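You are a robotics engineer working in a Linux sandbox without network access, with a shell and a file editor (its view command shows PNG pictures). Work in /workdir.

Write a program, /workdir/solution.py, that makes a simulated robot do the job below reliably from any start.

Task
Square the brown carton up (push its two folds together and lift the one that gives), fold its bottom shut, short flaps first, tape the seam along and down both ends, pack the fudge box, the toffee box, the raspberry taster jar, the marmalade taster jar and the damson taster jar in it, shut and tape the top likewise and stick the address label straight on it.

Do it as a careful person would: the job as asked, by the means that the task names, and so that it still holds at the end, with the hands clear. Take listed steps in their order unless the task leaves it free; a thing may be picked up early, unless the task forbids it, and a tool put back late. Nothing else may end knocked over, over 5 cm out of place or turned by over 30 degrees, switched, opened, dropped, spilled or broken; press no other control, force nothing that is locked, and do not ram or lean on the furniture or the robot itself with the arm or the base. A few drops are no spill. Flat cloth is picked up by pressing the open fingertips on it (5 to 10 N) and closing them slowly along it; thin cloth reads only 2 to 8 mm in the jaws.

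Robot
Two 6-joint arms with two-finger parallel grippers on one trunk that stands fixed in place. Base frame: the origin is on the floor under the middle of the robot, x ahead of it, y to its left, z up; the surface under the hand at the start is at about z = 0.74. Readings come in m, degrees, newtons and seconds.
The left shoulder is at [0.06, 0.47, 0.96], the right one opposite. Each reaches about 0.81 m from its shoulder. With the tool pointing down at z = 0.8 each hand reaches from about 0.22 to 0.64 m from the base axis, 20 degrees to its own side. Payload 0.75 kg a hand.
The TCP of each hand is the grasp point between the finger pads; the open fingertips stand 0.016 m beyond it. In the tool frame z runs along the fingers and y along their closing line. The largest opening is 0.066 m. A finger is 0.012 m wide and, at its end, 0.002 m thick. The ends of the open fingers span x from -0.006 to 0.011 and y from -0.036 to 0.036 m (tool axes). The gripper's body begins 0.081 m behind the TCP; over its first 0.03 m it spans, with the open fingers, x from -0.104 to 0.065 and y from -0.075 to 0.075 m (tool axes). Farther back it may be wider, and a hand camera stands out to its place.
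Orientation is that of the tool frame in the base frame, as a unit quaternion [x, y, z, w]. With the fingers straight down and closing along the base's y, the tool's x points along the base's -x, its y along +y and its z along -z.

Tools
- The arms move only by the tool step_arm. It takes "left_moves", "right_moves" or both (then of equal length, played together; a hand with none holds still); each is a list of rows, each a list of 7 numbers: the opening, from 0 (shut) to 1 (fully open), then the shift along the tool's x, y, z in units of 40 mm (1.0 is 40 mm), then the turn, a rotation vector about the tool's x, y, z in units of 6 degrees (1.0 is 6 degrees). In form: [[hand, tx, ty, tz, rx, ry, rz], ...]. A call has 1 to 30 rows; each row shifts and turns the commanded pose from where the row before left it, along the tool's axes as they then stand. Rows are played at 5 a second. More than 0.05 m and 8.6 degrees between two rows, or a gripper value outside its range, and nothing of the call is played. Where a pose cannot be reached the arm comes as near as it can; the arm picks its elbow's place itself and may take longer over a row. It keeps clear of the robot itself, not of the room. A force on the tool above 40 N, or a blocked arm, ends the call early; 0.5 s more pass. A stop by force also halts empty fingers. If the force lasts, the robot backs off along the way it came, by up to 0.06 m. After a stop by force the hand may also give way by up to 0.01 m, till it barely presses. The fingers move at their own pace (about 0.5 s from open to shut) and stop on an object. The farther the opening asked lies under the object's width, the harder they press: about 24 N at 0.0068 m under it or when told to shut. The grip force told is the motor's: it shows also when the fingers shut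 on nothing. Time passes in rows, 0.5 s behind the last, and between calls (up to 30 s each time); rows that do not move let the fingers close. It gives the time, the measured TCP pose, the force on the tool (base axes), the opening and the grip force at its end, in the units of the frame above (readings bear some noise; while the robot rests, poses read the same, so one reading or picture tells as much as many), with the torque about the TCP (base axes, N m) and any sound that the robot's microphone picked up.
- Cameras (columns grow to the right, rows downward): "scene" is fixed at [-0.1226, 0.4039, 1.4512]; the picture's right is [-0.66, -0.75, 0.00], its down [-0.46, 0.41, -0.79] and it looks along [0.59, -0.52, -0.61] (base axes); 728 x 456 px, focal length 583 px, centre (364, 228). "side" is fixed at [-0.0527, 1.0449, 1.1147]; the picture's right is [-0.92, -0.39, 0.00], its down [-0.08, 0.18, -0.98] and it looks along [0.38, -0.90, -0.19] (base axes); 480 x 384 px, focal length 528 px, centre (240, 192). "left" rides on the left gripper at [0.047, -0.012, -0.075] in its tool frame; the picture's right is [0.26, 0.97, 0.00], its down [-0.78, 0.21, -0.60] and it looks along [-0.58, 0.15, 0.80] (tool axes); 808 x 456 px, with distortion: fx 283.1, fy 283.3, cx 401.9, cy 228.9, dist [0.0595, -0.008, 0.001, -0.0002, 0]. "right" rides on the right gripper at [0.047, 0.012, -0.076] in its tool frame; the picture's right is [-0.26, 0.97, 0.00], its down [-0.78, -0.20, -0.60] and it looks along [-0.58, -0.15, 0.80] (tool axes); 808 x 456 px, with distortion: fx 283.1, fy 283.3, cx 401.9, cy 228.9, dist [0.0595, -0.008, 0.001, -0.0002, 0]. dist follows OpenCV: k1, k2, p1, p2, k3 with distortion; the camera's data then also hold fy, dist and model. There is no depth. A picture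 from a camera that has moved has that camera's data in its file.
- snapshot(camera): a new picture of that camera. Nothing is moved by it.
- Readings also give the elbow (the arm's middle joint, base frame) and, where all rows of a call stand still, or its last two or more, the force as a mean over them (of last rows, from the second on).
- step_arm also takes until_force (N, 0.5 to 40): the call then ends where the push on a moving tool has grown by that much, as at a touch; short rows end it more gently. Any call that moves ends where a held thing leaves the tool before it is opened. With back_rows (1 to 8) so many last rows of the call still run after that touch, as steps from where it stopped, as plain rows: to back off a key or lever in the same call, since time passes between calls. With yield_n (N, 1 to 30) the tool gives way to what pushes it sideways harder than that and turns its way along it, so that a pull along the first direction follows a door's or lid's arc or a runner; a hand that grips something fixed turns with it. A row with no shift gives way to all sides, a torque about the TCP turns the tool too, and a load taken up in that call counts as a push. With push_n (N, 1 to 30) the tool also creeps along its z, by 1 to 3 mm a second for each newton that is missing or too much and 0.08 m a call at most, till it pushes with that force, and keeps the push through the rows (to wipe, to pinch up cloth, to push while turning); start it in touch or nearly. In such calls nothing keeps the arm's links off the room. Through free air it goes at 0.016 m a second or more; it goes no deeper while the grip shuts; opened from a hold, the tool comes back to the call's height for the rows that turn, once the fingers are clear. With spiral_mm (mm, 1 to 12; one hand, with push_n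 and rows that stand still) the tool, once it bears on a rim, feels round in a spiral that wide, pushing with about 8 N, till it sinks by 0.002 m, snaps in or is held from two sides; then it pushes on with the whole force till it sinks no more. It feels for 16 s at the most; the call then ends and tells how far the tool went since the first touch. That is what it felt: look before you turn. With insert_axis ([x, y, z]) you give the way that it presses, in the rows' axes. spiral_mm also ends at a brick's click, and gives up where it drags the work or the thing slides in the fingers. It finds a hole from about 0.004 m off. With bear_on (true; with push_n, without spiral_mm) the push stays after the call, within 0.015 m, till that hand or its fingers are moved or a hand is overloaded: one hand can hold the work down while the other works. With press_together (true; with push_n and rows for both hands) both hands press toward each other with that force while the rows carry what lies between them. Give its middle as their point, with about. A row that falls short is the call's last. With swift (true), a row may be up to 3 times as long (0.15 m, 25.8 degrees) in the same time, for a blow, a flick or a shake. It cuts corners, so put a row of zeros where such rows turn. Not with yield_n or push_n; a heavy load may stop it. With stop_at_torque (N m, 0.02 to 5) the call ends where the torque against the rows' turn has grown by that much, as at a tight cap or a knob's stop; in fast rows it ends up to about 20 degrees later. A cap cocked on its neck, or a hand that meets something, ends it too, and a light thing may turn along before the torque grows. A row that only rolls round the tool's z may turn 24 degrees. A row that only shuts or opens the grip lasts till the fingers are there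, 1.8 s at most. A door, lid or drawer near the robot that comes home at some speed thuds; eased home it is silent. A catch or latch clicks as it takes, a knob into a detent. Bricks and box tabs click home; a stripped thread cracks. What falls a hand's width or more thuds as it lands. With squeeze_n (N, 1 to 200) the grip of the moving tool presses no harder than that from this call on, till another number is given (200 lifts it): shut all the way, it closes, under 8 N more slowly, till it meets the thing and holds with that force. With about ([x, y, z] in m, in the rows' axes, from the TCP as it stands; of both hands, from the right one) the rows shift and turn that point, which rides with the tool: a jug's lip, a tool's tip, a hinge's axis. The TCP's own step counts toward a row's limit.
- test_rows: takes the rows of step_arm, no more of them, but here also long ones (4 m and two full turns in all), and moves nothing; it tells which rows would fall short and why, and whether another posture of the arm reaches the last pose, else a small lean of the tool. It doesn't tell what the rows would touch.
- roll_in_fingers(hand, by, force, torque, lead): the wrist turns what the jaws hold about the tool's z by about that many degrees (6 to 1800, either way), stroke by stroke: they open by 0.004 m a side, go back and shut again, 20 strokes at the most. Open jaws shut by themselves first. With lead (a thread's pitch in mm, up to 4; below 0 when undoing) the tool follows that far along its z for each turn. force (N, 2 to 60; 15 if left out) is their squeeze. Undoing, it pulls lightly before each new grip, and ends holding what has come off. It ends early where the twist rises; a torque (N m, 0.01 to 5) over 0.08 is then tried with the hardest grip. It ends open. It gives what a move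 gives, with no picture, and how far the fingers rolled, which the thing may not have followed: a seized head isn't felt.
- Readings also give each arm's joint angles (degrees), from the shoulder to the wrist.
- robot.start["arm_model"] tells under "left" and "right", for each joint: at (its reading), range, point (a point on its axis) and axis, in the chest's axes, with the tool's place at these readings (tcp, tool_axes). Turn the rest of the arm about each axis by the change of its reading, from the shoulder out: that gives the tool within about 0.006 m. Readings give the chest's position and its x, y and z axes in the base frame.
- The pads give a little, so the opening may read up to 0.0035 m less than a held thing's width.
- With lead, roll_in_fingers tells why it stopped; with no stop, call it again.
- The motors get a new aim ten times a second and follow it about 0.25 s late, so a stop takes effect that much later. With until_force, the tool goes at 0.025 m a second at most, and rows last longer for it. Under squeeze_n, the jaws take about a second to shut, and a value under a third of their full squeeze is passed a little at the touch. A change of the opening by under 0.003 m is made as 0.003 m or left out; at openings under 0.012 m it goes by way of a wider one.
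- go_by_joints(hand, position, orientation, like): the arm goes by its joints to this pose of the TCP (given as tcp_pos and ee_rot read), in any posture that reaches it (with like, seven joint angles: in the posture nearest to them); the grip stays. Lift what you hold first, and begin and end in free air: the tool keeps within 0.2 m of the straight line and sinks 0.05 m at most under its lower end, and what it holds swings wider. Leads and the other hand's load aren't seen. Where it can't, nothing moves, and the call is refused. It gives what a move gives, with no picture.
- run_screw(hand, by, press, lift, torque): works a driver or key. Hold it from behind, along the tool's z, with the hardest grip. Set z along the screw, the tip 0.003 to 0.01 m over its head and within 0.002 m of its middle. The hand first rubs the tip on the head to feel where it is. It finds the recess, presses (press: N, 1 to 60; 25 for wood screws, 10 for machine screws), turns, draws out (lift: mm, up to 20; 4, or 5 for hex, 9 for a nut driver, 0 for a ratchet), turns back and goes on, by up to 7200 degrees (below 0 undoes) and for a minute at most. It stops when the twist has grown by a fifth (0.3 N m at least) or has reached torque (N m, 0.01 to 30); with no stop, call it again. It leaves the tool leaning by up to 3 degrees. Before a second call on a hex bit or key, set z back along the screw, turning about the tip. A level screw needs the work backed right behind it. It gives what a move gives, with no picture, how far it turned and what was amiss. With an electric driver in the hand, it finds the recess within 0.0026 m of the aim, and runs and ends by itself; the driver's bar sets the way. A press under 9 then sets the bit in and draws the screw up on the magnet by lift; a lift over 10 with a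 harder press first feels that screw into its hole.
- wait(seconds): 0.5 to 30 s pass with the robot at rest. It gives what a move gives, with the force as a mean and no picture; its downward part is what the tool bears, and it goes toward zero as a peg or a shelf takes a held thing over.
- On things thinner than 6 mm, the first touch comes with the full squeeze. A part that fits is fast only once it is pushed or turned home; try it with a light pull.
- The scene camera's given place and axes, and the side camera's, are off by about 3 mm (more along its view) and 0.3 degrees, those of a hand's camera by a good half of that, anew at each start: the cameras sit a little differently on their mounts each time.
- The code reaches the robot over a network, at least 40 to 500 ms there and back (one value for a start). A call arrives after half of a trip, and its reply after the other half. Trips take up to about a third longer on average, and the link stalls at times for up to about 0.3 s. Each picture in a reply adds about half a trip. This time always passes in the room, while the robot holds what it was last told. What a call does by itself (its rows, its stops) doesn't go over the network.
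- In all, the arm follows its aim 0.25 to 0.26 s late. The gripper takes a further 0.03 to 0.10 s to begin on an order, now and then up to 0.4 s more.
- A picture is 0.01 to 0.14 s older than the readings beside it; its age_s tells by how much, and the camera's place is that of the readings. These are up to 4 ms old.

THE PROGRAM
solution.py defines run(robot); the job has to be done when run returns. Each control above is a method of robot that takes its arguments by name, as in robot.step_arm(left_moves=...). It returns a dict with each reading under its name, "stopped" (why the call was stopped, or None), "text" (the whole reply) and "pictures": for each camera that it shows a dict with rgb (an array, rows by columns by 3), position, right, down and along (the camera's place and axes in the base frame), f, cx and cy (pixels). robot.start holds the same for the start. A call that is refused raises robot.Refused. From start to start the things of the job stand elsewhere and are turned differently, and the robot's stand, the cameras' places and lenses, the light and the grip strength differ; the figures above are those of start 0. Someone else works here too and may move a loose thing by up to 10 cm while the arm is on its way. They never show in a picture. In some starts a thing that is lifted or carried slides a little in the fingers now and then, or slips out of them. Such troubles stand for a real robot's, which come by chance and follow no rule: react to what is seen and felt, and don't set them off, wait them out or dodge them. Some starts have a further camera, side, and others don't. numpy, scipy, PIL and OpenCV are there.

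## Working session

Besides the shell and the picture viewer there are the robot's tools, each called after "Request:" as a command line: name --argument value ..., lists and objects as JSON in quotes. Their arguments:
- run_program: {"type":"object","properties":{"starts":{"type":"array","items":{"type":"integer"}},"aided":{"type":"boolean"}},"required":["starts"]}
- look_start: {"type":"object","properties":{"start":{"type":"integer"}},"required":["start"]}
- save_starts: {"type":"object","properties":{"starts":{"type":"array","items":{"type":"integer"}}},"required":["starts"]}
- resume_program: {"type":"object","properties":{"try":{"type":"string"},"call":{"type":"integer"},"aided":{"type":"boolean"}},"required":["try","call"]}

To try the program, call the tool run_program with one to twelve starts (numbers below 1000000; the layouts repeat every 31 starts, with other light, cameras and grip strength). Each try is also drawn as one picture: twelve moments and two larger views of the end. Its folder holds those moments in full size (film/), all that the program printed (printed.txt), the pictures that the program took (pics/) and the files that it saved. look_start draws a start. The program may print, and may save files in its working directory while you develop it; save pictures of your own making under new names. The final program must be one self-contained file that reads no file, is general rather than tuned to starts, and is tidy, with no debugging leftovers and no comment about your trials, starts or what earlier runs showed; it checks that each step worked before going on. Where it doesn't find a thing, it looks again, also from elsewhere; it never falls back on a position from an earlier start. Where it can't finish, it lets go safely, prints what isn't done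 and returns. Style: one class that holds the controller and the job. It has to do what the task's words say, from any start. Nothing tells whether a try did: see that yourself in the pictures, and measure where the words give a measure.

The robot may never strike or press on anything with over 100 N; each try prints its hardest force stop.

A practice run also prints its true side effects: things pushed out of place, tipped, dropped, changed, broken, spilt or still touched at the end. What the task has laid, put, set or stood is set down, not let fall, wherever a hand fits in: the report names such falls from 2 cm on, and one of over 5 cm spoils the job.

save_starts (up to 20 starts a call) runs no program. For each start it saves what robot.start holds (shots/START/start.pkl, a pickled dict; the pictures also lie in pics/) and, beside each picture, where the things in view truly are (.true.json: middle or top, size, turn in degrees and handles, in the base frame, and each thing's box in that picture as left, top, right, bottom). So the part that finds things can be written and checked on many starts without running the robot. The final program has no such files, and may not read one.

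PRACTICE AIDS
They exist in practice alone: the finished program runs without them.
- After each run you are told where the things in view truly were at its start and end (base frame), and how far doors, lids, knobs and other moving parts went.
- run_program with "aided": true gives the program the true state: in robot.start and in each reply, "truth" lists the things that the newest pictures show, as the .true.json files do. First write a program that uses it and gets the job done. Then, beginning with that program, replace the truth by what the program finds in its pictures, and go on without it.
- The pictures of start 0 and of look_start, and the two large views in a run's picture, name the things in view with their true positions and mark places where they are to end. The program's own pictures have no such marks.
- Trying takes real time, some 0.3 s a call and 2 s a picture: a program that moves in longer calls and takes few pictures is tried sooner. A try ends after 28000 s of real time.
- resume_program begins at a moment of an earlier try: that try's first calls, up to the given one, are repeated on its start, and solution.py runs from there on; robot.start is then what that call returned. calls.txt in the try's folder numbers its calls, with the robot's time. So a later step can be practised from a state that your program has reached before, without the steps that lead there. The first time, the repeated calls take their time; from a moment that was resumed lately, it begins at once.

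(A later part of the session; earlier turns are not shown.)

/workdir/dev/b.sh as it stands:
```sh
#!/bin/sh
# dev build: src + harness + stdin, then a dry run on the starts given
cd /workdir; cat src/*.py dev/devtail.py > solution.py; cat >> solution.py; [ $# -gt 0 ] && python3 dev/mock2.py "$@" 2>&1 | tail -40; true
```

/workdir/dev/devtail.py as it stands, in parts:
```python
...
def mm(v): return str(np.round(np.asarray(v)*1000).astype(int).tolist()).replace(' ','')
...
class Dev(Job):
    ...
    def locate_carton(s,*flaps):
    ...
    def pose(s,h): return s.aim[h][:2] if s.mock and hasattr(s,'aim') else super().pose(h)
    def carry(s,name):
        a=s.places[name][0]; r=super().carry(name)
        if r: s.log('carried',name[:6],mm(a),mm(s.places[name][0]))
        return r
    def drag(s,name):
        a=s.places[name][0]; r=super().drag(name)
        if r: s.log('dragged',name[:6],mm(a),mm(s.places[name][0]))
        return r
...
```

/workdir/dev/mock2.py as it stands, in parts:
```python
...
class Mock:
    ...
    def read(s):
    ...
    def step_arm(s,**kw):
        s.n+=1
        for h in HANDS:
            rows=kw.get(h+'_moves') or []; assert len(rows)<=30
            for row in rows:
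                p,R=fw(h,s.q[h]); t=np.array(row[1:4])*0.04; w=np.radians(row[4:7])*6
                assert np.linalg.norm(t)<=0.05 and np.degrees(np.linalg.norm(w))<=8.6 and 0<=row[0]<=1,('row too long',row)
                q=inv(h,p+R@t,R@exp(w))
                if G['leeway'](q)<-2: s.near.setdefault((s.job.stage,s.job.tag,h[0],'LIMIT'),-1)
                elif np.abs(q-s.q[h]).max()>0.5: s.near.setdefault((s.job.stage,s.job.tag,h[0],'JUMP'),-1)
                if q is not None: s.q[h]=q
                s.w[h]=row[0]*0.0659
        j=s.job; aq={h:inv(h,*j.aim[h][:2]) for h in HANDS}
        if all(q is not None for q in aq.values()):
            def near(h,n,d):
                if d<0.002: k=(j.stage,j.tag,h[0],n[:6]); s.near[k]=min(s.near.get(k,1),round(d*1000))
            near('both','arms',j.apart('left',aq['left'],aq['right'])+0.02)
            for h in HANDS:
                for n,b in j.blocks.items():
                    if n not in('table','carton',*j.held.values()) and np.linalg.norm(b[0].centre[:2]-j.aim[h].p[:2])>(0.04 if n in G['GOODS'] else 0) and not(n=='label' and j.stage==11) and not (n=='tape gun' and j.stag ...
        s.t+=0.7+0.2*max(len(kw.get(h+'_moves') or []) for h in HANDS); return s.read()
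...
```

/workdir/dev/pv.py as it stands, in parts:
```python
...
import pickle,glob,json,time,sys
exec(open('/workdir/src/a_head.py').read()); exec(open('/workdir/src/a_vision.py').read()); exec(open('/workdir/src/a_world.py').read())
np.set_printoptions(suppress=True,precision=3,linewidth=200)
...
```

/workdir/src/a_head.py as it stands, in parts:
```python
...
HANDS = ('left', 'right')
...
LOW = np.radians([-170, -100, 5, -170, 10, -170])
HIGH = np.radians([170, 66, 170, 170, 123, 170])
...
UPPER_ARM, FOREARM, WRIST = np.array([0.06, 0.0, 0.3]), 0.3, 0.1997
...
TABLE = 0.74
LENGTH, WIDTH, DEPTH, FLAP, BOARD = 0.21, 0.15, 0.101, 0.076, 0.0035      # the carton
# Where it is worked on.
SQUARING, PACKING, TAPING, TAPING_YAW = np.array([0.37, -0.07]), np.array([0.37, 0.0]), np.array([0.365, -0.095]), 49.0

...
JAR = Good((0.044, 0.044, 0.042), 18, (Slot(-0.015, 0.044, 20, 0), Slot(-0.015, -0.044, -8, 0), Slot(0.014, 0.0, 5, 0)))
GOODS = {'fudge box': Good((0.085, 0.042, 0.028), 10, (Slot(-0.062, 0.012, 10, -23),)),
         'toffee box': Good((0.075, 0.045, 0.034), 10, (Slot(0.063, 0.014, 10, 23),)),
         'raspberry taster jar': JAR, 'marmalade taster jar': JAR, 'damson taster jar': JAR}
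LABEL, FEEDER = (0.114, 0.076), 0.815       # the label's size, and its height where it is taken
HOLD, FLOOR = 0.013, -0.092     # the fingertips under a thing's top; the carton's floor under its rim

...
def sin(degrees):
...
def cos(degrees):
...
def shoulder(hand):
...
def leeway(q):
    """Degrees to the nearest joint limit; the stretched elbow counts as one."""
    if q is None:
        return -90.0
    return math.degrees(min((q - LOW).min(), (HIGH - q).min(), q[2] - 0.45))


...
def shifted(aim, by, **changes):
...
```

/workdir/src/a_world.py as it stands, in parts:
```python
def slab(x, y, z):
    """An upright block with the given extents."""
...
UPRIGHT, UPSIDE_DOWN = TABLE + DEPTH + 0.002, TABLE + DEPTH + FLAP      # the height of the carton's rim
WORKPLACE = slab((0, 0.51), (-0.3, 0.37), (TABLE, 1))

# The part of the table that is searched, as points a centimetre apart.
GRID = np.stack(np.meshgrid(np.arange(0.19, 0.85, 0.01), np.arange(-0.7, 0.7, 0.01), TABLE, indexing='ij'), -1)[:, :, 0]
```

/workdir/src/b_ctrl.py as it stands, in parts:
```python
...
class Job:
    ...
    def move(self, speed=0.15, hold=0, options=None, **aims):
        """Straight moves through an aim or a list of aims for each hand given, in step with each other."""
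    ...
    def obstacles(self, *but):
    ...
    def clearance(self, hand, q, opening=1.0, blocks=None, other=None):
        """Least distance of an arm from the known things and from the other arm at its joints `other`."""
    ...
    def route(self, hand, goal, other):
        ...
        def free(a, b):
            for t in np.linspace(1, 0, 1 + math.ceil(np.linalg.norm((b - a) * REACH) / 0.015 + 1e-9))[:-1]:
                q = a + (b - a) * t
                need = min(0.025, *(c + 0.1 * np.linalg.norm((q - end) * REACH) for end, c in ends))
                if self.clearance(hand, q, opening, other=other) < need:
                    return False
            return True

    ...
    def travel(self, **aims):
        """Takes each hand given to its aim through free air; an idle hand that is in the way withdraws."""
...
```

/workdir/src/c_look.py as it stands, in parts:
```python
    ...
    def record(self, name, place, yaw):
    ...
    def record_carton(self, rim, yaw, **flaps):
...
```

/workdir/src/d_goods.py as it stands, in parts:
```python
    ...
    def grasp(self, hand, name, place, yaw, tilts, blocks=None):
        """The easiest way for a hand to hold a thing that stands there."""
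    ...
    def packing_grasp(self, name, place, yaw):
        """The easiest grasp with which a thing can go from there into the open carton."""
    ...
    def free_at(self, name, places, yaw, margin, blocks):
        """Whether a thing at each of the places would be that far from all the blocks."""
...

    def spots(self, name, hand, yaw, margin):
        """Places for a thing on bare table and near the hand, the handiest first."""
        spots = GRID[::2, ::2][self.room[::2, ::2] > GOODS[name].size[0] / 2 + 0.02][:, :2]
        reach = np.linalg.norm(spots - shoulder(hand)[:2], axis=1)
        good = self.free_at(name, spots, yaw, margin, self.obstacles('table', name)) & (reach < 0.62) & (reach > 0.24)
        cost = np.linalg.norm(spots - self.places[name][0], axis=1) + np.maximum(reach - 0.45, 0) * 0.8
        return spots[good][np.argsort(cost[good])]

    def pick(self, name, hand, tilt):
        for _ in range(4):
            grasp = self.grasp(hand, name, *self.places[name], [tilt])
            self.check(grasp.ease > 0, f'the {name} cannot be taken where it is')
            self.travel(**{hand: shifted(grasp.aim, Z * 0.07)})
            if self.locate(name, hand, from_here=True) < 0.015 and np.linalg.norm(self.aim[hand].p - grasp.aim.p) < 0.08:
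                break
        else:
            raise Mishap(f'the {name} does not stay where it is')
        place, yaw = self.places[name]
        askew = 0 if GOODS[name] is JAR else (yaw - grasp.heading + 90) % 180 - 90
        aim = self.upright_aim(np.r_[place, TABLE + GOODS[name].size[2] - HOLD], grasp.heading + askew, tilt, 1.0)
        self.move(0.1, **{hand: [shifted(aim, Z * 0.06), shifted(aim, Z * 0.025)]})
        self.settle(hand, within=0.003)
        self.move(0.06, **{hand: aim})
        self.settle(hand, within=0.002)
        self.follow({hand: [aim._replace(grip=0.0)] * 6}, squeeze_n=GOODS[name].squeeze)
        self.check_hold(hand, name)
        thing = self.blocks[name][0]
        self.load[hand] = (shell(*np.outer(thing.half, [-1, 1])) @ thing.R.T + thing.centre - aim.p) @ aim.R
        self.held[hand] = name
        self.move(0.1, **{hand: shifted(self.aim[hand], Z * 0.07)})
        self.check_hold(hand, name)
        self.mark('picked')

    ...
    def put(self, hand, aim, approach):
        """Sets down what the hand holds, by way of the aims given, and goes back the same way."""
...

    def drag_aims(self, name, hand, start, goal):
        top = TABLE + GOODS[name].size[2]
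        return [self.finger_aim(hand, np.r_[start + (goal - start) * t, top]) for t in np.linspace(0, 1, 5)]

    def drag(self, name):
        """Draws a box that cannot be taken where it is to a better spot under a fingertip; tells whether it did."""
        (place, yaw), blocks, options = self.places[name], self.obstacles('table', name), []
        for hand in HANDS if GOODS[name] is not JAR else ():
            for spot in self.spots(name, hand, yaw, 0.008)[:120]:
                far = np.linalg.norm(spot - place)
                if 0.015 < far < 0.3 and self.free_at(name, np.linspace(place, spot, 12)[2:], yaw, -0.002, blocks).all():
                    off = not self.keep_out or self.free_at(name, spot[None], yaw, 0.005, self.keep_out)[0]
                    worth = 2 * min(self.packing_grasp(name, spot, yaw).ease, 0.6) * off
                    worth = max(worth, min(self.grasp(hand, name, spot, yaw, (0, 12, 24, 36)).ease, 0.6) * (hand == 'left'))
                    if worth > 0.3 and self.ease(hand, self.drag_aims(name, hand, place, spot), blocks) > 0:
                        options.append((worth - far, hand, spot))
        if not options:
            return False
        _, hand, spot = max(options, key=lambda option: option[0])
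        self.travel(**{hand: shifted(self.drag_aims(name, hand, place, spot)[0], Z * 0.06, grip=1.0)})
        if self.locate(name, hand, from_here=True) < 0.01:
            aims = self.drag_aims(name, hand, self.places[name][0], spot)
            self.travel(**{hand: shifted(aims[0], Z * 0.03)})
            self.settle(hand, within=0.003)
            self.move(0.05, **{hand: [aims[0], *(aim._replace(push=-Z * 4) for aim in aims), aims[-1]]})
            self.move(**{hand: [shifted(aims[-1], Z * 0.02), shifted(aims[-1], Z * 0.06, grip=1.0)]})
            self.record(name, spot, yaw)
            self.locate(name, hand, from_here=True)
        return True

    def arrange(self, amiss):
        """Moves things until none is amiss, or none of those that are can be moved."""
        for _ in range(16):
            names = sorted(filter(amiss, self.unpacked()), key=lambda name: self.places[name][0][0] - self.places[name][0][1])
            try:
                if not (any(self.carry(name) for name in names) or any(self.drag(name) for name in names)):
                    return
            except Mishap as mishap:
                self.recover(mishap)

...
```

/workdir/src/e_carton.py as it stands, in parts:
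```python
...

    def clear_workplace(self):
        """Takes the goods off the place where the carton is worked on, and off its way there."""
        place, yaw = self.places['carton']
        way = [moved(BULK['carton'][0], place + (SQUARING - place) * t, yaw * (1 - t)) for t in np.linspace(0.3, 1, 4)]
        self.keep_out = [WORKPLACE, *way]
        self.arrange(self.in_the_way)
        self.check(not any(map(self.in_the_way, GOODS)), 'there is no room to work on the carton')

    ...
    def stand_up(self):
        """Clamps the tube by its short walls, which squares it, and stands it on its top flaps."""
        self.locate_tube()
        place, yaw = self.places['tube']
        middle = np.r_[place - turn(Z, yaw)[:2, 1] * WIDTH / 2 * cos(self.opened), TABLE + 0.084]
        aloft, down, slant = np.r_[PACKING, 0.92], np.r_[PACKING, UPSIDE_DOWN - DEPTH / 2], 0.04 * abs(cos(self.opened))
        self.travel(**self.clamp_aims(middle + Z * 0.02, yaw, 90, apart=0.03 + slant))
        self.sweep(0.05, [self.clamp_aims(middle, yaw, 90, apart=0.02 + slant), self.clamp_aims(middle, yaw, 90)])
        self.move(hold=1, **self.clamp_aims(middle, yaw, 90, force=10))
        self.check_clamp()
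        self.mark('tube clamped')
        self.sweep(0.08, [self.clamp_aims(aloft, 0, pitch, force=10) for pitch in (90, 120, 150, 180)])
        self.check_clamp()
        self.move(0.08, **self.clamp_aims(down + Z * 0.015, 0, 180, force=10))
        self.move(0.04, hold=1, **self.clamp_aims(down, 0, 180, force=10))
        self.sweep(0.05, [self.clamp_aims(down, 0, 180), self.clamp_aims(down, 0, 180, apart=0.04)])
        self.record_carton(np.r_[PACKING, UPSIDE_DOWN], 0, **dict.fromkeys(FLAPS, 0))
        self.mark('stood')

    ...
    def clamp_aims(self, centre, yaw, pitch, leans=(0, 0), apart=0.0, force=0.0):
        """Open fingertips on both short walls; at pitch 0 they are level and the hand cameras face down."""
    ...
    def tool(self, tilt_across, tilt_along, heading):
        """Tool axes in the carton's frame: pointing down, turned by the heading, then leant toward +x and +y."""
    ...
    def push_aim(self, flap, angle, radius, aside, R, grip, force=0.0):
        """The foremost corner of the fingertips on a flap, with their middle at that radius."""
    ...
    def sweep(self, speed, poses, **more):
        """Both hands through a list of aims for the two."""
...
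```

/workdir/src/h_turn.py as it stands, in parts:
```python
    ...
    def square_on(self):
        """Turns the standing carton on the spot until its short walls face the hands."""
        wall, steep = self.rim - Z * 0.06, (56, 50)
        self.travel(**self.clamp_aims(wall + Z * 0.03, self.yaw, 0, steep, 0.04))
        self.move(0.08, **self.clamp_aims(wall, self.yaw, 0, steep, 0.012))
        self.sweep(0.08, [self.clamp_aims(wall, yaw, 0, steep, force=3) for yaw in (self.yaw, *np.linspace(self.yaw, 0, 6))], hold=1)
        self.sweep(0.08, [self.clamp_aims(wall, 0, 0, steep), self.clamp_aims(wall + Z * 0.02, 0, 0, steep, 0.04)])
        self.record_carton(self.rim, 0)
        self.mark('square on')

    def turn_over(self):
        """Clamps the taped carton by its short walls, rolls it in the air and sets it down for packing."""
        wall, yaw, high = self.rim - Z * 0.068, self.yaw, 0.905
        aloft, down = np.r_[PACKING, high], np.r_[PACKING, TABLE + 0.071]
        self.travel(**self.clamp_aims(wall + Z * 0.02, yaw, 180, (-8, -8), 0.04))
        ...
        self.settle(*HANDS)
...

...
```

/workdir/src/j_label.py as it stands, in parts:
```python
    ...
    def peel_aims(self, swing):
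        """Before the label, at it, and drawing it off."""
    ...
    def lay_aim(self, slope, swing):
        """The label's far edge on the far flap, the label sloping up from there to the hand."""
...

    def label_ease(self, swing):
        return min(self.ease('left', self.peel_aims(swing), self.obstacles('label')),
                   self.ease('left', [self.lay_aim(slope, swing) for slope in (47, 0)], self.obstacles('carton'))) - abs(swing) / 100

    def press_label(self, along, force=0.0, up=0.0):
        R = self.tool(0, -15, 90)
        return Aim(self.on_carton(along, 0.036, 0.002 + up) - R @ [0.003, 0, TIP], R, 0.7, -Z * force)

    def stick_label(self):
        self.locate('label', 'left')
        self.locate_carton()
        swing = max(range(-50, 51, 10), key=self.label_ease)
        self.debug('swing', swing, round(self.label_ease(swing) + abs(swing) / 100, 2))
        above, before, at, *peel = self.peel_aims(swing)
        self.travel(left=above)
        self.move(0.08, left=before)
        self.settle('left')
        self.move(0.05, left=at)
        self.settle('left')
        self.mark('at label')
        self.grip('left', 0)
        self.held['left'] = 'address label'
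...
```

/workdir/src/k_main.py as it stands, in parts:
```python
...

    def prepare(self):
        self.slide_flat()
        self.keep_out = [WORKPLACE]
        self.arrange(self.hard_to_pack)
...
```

```bash
cd /workdir; sed -i "s/if n not in('table','carton',/if n not in('table','carton','leaflet',/" dev/mock2.py; cat > dev/all.sh <<'E'
cd /workdir; python3 dev/mock2.py $(seq 0 2 30) > /tmp/m0 2>&1 & python3 dev/mock2.py $(seq 1 2 30) > /tmp/m1 2>&1; wait; cat /tmp/m0 /tmp/m1 | sort -n | cut -c1-330
E
export OMP_NUM_THREADS=1 OPENBLAS_NUM_THREADS=1; time sh dev/all.sh
```

```text
0 done 13 932 s swing 0 0.79 carries 5
1 done 13 960 s dragged fudge  [621,-68] [550,-200] swing 0 0.81 carries 4 3/tube/r/tape g-1 5/last end/r/JUMP-1 6/square on/r/tape g-3
2 done 13 961 s swing -30 -0.65 carries 5 11/peeled/l/LIMIT-1
3 failed 8 packed Mishap('the toffee box cannot be taken where 530 s dragged fudge  [630,-85] [550,-200] WARN recover packed the toffee box cannot be taken where it is WARN failed 8 packed the toffee box cannot be taken where it is @ ['pack_next', 'pick', 'check', 'check'] carries 3 3/tube/r/tape g1
4 failed 6 square on Mishap('the right hand cannot reach [ 0.2 437 s WARN failed 6 square on the right hand cannot reach [ 0.233 -0.407  1.329] @ ['play_route', 'follow', 'rows', 'solve'] carries 4
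5 failed 6 square on Mishap('the right hand cannot reach [ 0.2 417 s WARN failed 6 square on the right hand cannot reach [ 0.227 -0.378  1.226] @ ['play_route', 'follow', 'rows', 'solve'] carries 4
6 failed 6 square on Mishap('the right hand cannot reach [ 0.2 421 s dragged fudge  [633,-190] [570,-200] WARN failed 6 square on the right hand cannot reach [ 0.227 -0.378  1.226] @ ['play_route', 'follow', 'rows', 'solve'] carries 3
7 done 13 928 s swing 0 0.57 carries 4 6/square on/r/fudge -10
8 done 13 956 s dragged fudge  [676,-127] [570,-180] dragged toffee [670,-250] [590,-280] swing 30 1.0 carries 4
9 failed 8 packed Mishap('the fudge box cannot be taken where  498 s WARN recover packed the fudge box cannot be taken where it is WARN failed 8 packed the fudge box cannot be taken where it is @ ['pack_next', 'pick', 'check', 'check'] carries 3 2/set/r/tape g-11 2/touched/r/tape g-12 2/pushed/r/tape g-1 3/tube/r/tape g-9 6/squa
10 done 13 912 s dragged fudge  [607,-119] [550,-160] swing 0 0.81 carries 3
11 done 13 958 s swing -30 -0.64 carries 5 6/square on/r/fudge -10 11/peeled/l/LIMIT-1
12 done 13 938 s dragged fudge  [601,80] [510,160] dragged toffee [627,-117] [570,-180] swing 10 1.0 carries 4 2/set/r/tape g-9 2/touched/r/tape g-11 6/square on/r/tape g-13
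13 done 13 939 s dragged fudge  [608,73] [490,160] swing 10 1.0 carries 5 2/set/r/tape g-1 2/touched/r/tape g-11 3/tube/r/tape g-4 6/square on/r/tape g-12 6/down/r/tape g1
14 done 13 935 s dragged fudge  [694,-166] [570,-180] swing -30 0.85 carries 4 11/peeled/l/LIMIT-1
15 failed 6 square on Mishap('the right hand cannot reach [ 0.2 438 s dragged fudge  [538,124] [510,160] WARN failed 6 square on the right hand cannot reach [ 0.227 -0.378  1.226] @ ['play_route', 'follow', 'rows', 'solve'] carries 5 1/set/l/fudge 0
16 done 13 940 s dragged fudge  [571,-7] [490,200] swing 0 0.74 carries 5 2/set/r/tape g-13 2/touched/r/tape g-16 2/pushed/r/tape g-8 3/tube/r/tape g-9 3/tube clamped/r/tape g-14 6/square on/r/tape g-12
17 failed 8 packed Mishap('the fudge box cannot be taken where  502 s WARN recover packed the fudge box cannot be taken where it is WARN failed 8 packed the fudge box cannot be taken where it is @ ['pack_next', 'pick', 'check', 'check'] carries 3 2/set/r/tape g-5 6/square on/r/tape g-9
18 done 13 939 s dragged fudge  [629,-69] [570,-180] swing -30 0.85 carries 4 11/peeled/l/LIMIT-1
19 done 13 950 s dragged fudge  [620,-63] [570,-180] swing 0 0.79 carries 4
20 done 13 931 s dragged fudge  [640,92] [550,160] swing 10 1.0 carries 3 2/set/r/tape g-12 2/touched/r/tape g-3 6/square on/r/tape g-10
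21 done 13 945 s dragged fudge  [624,-60] [550,-180] swing 10 1.0 carries 4 2/set/r/tape g-13 2/touched/r/tape g1 6/square on/r/tape g-11
22 done 13 953 s swing 0 0.81 carries 5
23 done 13 909 s dragged fudge  [616,-68] [570,-220] swing 0 0.56 carries 3
24 failed 8 flared Mishap('the fudge box cannot be taken where  464 s WARN recover flared the fudge box cannot be taken where it is WARN failed 8 flared the fudge box cannot be taken where it is @ ['pack_next', 'pick', 'check', 'check'] carries 3
25 failed 11 peeled Mishap('the left hand cannot reach [ 0.377  881 s dragged fudge  [648,-124] [550,-200] swing -40 0.3 WARN failed 11 peeled the left hand cannot reach [ 0.377 -0.047  0.958] @ ['attempt', 'stick_label', 'travel', 'solve'] carries 4
26 done 13 937 s swing 0 0.81 carries 4
27 failed 11 peeled Mishap('the left hand cannot reach [ 0.377  865 s swing -40 -0.53 WARN failed 11 peeled the left hand cannot reach [ 0.377 -0.047  0.958] @ ['attempt', 'stick_label', 'travel', 'solve'] carries 3
28 done 13 942 s dragged fudge  [621,-54] [570,-200] dragged toffee [590,-280] [590,-300] swing 0 0.81 carries 4
29 done 13 965 s swing 0 0.68 carries 6 6/square on/r/fudge -10
30 done 13 935 s dragged fudge  [590,-58] [550,-140] swing 0 0.79 carries 3
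real	1m13.277s
user	2m18.500s
sys	0m0.168s
```

```bash
cd /workdir; python3 - <<'E'
s=open('src/a_head.py').read()
s=s.replace('''    """Degrees to the nearest joint limit; the stretched elbow counts as one."""''','''    """Degrees to the nearest joint limit; a stretched elbow and a wrist over the shoulder count as such."""''')
s=s.replace("""    return math.degrees(min((q - LOW).min(), (HIGH - q).min(), q[2] - 0.45))""","""    ahead = UPPER_ARM[0] * math.cos(q[1]) + UPPER_ARM[2] * math.sin(q[1]) + FOREARM * math.sin(q[1] + q[2])
    return math.degrees(min((q - LOW).min(), (HIGH - q).min(), q[2] - 0.45, (ahead - 0.05) / 0.2))""")
s=s.replace("SQUARING, PACKING, TAPING, TAPING_YAW = np.array([0.37, -0.07]), np.array([0.37, 0.0]),","PACKING, TAPING, TAPING_YAW = np.array([0.37, 0.0]),")
open('src/a_head.py','w').write(s)
s=open('src/a_world.py').read()
s=s.replace("WORKPLACE = slab((0, 0.51), (-0.3, 0.37), (TABLE, 1))\n","")
open('src/a_world.py','w').write(s)
s=open('src/b_ctrl.py').read()
s=s.replace("                if self.clearance(hand, q, opening, other=other) < need:","                if leeway(q) < min(0, leeway(start), leeway(goal)) - 2 or self.clearance(hand, q, opening, other=other) < need:")
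open('src/b_ctrl.py','w').write(s)
s=open('src/e_carton.py').read()
s=s.replace('''    def clear_workplace(self):''','''    def choose_workplace(self):
        """Where the carton is turned, the right hand has to keep clear of the gun."""
        self.turning = PACKING + [0, np.clip(self.places['tape gun'][0][1] + 0.41, 0, 0.11)]
        self.squaring = self.turning - [0, WIDTH / 2]
        self.workplace = slab((0, 0.51), (-0.3, self.turning[1] + 0.37), (TABLE, 1))

    def clear_workplace(self):''')
s=s.replace("SQUARING","self.squaring").replace("WORKPLACE","self.workplace").replace("np.r_[PACKING,","np.r_[self.turning,")
open('src/e_carton.py','w').write(s)
s=open('src/k_main.py').read()
s=s.replace("WORKPLACE","self.workplace").replace("    def prepare(self):\n","    def prepare(self):\n        self.choose_workplace()\n")
open('src/k_main.py','w').write(s)
s=open('src/h_turn.py').read()
s=s.replace('''"""Turns the standing carton on the spot until its short walls face the hands."""''','''"""Turns the standing carton until its short walls face the hands, and pushes it to where it is turned over."""''')
s=s.replace("""        self.sweep(0.08, [self.clamp_aims(wall, 0, 0, steep), self.clamp_aims(wall + Z * 0.02, 0, 0, steep, 0.04)])
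        self.record_carton(self.rim, 0)""","""        wall[1] = self.turning[1]
        self.move(0.08, hold=1, **self.clamp_aims(wall, 0, 0, steep, force=3))
        self.sweep(0.08, [self.clamp_aims(wall, 0, 0, steep), self.clamp_aims(wall + Z * 0.02, 0, 0, steep, 0.04)])
        self.record_carton(wall + Z * 0.06, 0)""")
s=s.replace("aloft, down = np.r_[PACKING, high], np.r_[PACKING, TABLE + 0.071]","aloft, down = np.r_[PACKING + (self.turning - PACKING) / 2, high], np.r_[PACKING, TABLE + 0.071]")
open('src/h_turn.py','w').write(s)
s=open('src/d_goods.py').read()
a=s.index("    def spots("); b=s.index("    def pick(")
s=s[:a]+'''    def spots(self, name, hand, yaw, margin):
        """Places for a thing on bare table and near the hand, the handiest first."""
        spots = GRID[::2, ::2][self.room[::2, ::2] > GOODS[name].size[0] / 2 + 0.02][:, :2]
        reach = np.linalg.norm(spots - shoulder(hand)[:2], axis=1)
        good = self.free_at(name, spots, yaw, margin, self.obstacles('table', name)) & (reach < 0.72) & (reach > 0.24)
        cost = np.linalg.norm(spots - self.places[name][0], axis=1) + np.maximum(reach - 0.45, 0) * 1.5
        return spots[good][np.argsort(cost[good])]

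    def worth(self, name, place, yaw):
        """3 where a thing can wait to be packed; else 2 where the left hand, which has more room, can take it; 1 the right."""
        off = not self.keep_out or self.free_at(name, place[None], yaw, 0.008, self.keep_out)[0]
        if off and self.packing_grasp(name, place, yaw).ease > 0.45:
            return 3
        return next((worth for worth, h in zip((2, 1), HANDS) if self.grasp(h, name, place, yaw, TILTS).ease > 0.35), 0)

'''+s[b:]
a=s.index("    def carry("); b=s.index("    def drag_aims(")
s=s[:a]+'''    def carry(self, name, worth):
        """Takes a thing to a spot of that worth; tells whether there was a way to."""
        for hand in HANDS:
            ease, _, _, _, tilt = self.grasp(hand, name, *self.places[name], TILTS)
            for yaw in (0, 45, 90, -45)[:(ease > 0.1) * (1 if GOODS[name] is JAR else 4)]:
                spots = self.spots(name, hand, yaw, 0.03 if worth == 3 else 0.015)
                if worth == 3 and self.keep_out:
                    spots = spots[self.free_at(name, spots, yaw, 0.008, self.keep_out)]
                for spot in spots[:40 if worth == 3 else None]:
                    down = self.grasp(hand, name, spot, yaw, [tilt])
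                    if down.ease > 0.4 and self.worth(name, spot, yaw) >= worth:
                        self.pick(name, hand, tilt)
                        self.put(hand, down.aim._replace(grip=0.0), [shifted(down.aim, Z * 0.07, grip=0.0)])
                        self.record(name, spot, yaw)
                        return True
        return False

'''+s[b:]
a=s.index("    def drag(self"); b=s.index("        self.travel(**{hand: shifted(self.drag_aims(")
s=s[:a]+'''    def drag(self, name, worth):
        """Draws a box to a spot of that worth under a fingertip; tells whether there was a way to."""
        (place, yaw), blocks = self.places[name], self.obstacles('table', name)
        options = [(np.linalg.norm(spot - place), h, spot) for h in HANDS for spot in self.spots(name, h, yaw, 0.008)]
        for far, hand, spot in sorted(options * (GOODS[name] is not JAR), key=lambda option: option[0]):
            if (0.015 < far < 0.25 and self.free_at(name, np.linspace(place, spot, 12)[2:], yaw, -0.002, blocks).all()
                    and self.worth(name, spot, yaw) >= worth and self.ease(hand, self.drag_aims(name, hand, place, spot), blocks) > 0):
                break
        else:
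            return False
'''+s[b:]
s=s.replace("""            try:
                if not (any(self.carry(name) for name in names) or any(self.drag(name) for name in names)):
                    return""","""            now = {name: min(2, self.worth(name, *self.places[name])) for name in names}
            try:
                if not any(shift(name, worth) for worth in (3, 2, 1) for shift in (self.carry, self.drag) for name in names if worth > now[name]):
                    return""")
open('src/d_goods.py','w').write(s)
s=open('src/a_head.py').read()
s=s.replace("HOLD, FLOOR =","TILTS = (0, 12, 24, 36, 48, -12)    # of the hand, for taking a thing from one spot to another\nHOLD, FLOOR =")
open('src/a_head.py','w').write(s)
s=open('dev/devtail.py').read()
s=s.replace("def carry(s,name):","def carry(s,name,w):").replace("super().carry(name)","super().carry(name,w)").replace("def drag(s,name):","def drag(s,name,w):").replace("super().drag(name)","super().drag(name,w)").replace("name[:6],mm(a),mm(s.places[name][0]))","name[:3],w,mm(a/10),mm(s.places[name][0]/10))")
open('dev/devtail.py','w').write(s)
s=open('src/j_label.py').read()
a=s.index("    def label_ease("); b=s.index("    def press_label(")
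s=s[:a]+'''    def label_ease(self, swing):
        laying = [shifted(self.lay_aim(47, swing), Z * 0.04), self.lay_aim(47, swing), self.lay_aim(0, swing)]
        return min(self.ease('left', self.peel_aims(swing), self.obstacles('label')), self.ease('left', laying, self.obstacles('carton')), 0.7)

    def make_room(self):
        """Pushes the carton away from the label as far as the left hand needs to take that."""
        rim, options = self.rim, []
        for way in (0, 0.03, 0.05, 0.07):
            self.record_carton(rim - self.way(0, way, 0), self.yaw)
            options += [(self.label_ease(swing) - abs(swing) / 150 - way * 3, way) for swing in SWINGS]
        self.record_carton(rim, self.yaw)
        way, touch = max(options)[1], self.push_aim('far', 0, -0.03, 0, self.tool(25, 20, 0), 1.0)
        if way:
            self.travel(left=shifted(touch, self.way(0, 0.02, 0.06)))
            self.move(0.06, hold=1, left=[shifted(touch, self.way(0, 0.015, 0)), touch, shifted(touch, -self.way(0, way, 0), push=-self.way(0, 4, 0))])
            self.move(left=[shifted(touch, self.way(0, 0.02 - way, up)) for up in (0, 0.06)])
            self.record_carton(rim - self.way(0, way, 0), self.yaw)
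            self.locate_carton()
            self.debug('DBG nudged', way)

'''+s[b:]
s=s.replace("""        swing = max(range(-50, 51, 10), key=self.label_ease)
        self.debug('swing', swing, round(self.label_ease(swing) + abs(swing) / 100, 2))""","""        self.make_room()
        swing = max(SWINGS, key=lambda swing: self.label_ease(swing) - abs(swing) / 150)
        self.debug('swing', swing, round(self.label_ease(swing), 2))""")
open('src/j_label.py','w').write(s)
s=open('src/a_head.py').read()
s=s.replace("LABEL, FEEDER = ","SWINGS = range(-40, 41, 10)                 # of the hand off the label's length\nLABEL, FEEDER = ")
open('src/a_head.py','w').write(s)
E
sh dev/b.sh < /tmp/full.py; export OMP_NUM_THREADS=1 OPENBLAS_NUM_THREADS=1; time sh dev/all.sh | sed 's/done 13//; s/dragged/D/g; s/carries/c/'
```

```text
0  929 s swing 0 0.7 c 5
1  955 s D fud 1 [62,-7] [55,-14] swing 0 0.7 c 5 3/tube/r/tape g-1
2 failed 11 taped Mishap('the left hand cannot reach [ 0.524 - 887 s swing 0 -1.0 WARN failed 11 taped the left hand cannot reach [ 0.524 -0.051  0.833] @ ['move', 'follow', 'rows', 'solve'] c 5
3 failed 8 packed Mishap('the toffee box cannot be taken where 490 s D fud 3 [63,-8] [55,-20] WARN recover packed the toffee box cannot be taken where it is WARN failed 8 packed the toffee box cannot be taken where it is @ ['pack_next', 'pick', 'check', 'check'] c 3 3/tube/r/tape g1
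4  940 s swing 0 0.7 c 4 2/set/r/fudge -2
5  910 s swing 0 0.63 c 4 2/set/r/fudge -2
6  904 s D fud 3 [63,-19] [57,-20] DBG nudged 0.03 swing 10 0.7 c 3
7  912 s swing 0 0.57 c 4 2/set/r/fudge -2
8  935 s D fud 3 [68,-13] [59,-20] D tof 3 [67,-25] [61,-32] swing 20 0.7 c 3
9 failed 8 packed Mishap('the fudge box cannot be taken where  519 s WARN recover packed the fudge box cannot be taken where it is WARN failed 8 packed the fudge box cannot be taken where it is @ ['pack_next', 'pick', 'check', 'check'] c 4 2/set/r/tape g-13 2/touched/r/tape g-13 2/pushed/r/tape g-1 3/tube/r/tape g-9
10  956 s D fud 1 [61,-12] [55,-12] swing 0 0.7 c 4 2/set/r/fudge -2
11  944 s DBG nudged 0.07 swing -10 0.36 c 5 2/set/r/fudge -2
12  939 s D tof 3 [63,-12] [57,-18] D fud 2 [60,8] [59,6] swing 0 0.7 c 4
13  970 s D fud 2 [61,7] [57,8] swing 0 0.7 c 5 1/set/l/fudge 0 2/set/r/tape g0 2/touched/r/tape g1 2/pushed/r/tape g1 3/tube/r/tape g-7 6/down/r/tape g1
14  929 s D fud 3 [69,-17] [59,-20] D tof 3 [59,-28] [59,-30] swing 0 0.48 c 4
15  952 s D fud 2 [54,12] [53,16] swing 0 0.7 c 5
16  933 s swing 0 0.7 c 5 2/set/r/tape g-19 2/touched/r/tape g-14 2/pushed/r/tape g-1 3/tube/r/tape g-9
17 failed 8 packed Mishap('the fudge box cannot be taken where  494 s WARN recover packed the fudge box cannot be taken where it is WARN failed 8 packed the fudge box cannot be taken where it is @ ['pack_next', 'pick', 'check', 'check'] c 3
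18  922 s D fud 3 [63,-7] [57,-16] swing 0 0.18 c 4 2/set/r/tape g1
19  912 s D fud 3 [62,-6] [57,-16] swing 0 0.7 c 3
20  917 s D fud 3 [64,9] [55,16] swing 0 0.7 c 3
21  966 s D fud 2 [62,-6] [57,2] swing 0 0.7 c 5
22  939 s swing 0 0.7 c 5
23  912 s D fud 3 [62,-7] [57,-20] swing 0 0.56 c 3
24 failed 8 flared Mishap('the fudge box cannot be taken where  458 s WARN recover flared the fudge box cannot be taken where it is WARN failed 8 flared the fudge box cannot be taken where it is @ ['pack_next', 'pick', 'check', 'check'] c 3 2/set/r/tape g1
25 failed 11 taped Mishap('the left hand cannot reach [0.535 0. 878 s D fud 3 [65,-12] [57,-20] swing 0 -1.0 WARN failed 11 taped the left hand cannot reach [0.535 0.001 0.879] @ ['attempt', 'stick_label', 'travel', 'solve'] c 5
26  922 s swing 0 0.7 c 4
27 failed 11 taped Mishap('the left hand cannot reach [ 0.532 - 847 s swing 0 -1.0 WARN failed 11 taped the left hand cannot reach [ 0.532 -0.08   0.879] @ ['attempt', 'stick_label', 'travel', 'solve'] c 3
28  932 s D fud 3 [62,-5] [57,-22] D tof 3 [57,-30] [57,-32] swing 0 0.7 c 4
29  928 s swing 0 0.68 c 5
30  936 s D fud 1 [59,-6] [55,-12] swing 0 0.7 c 4 2/set/r/fudge -3 2/set/r/tape g1
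real	1m30.917s
user	2m55.182s
sys	0m0.123s
```

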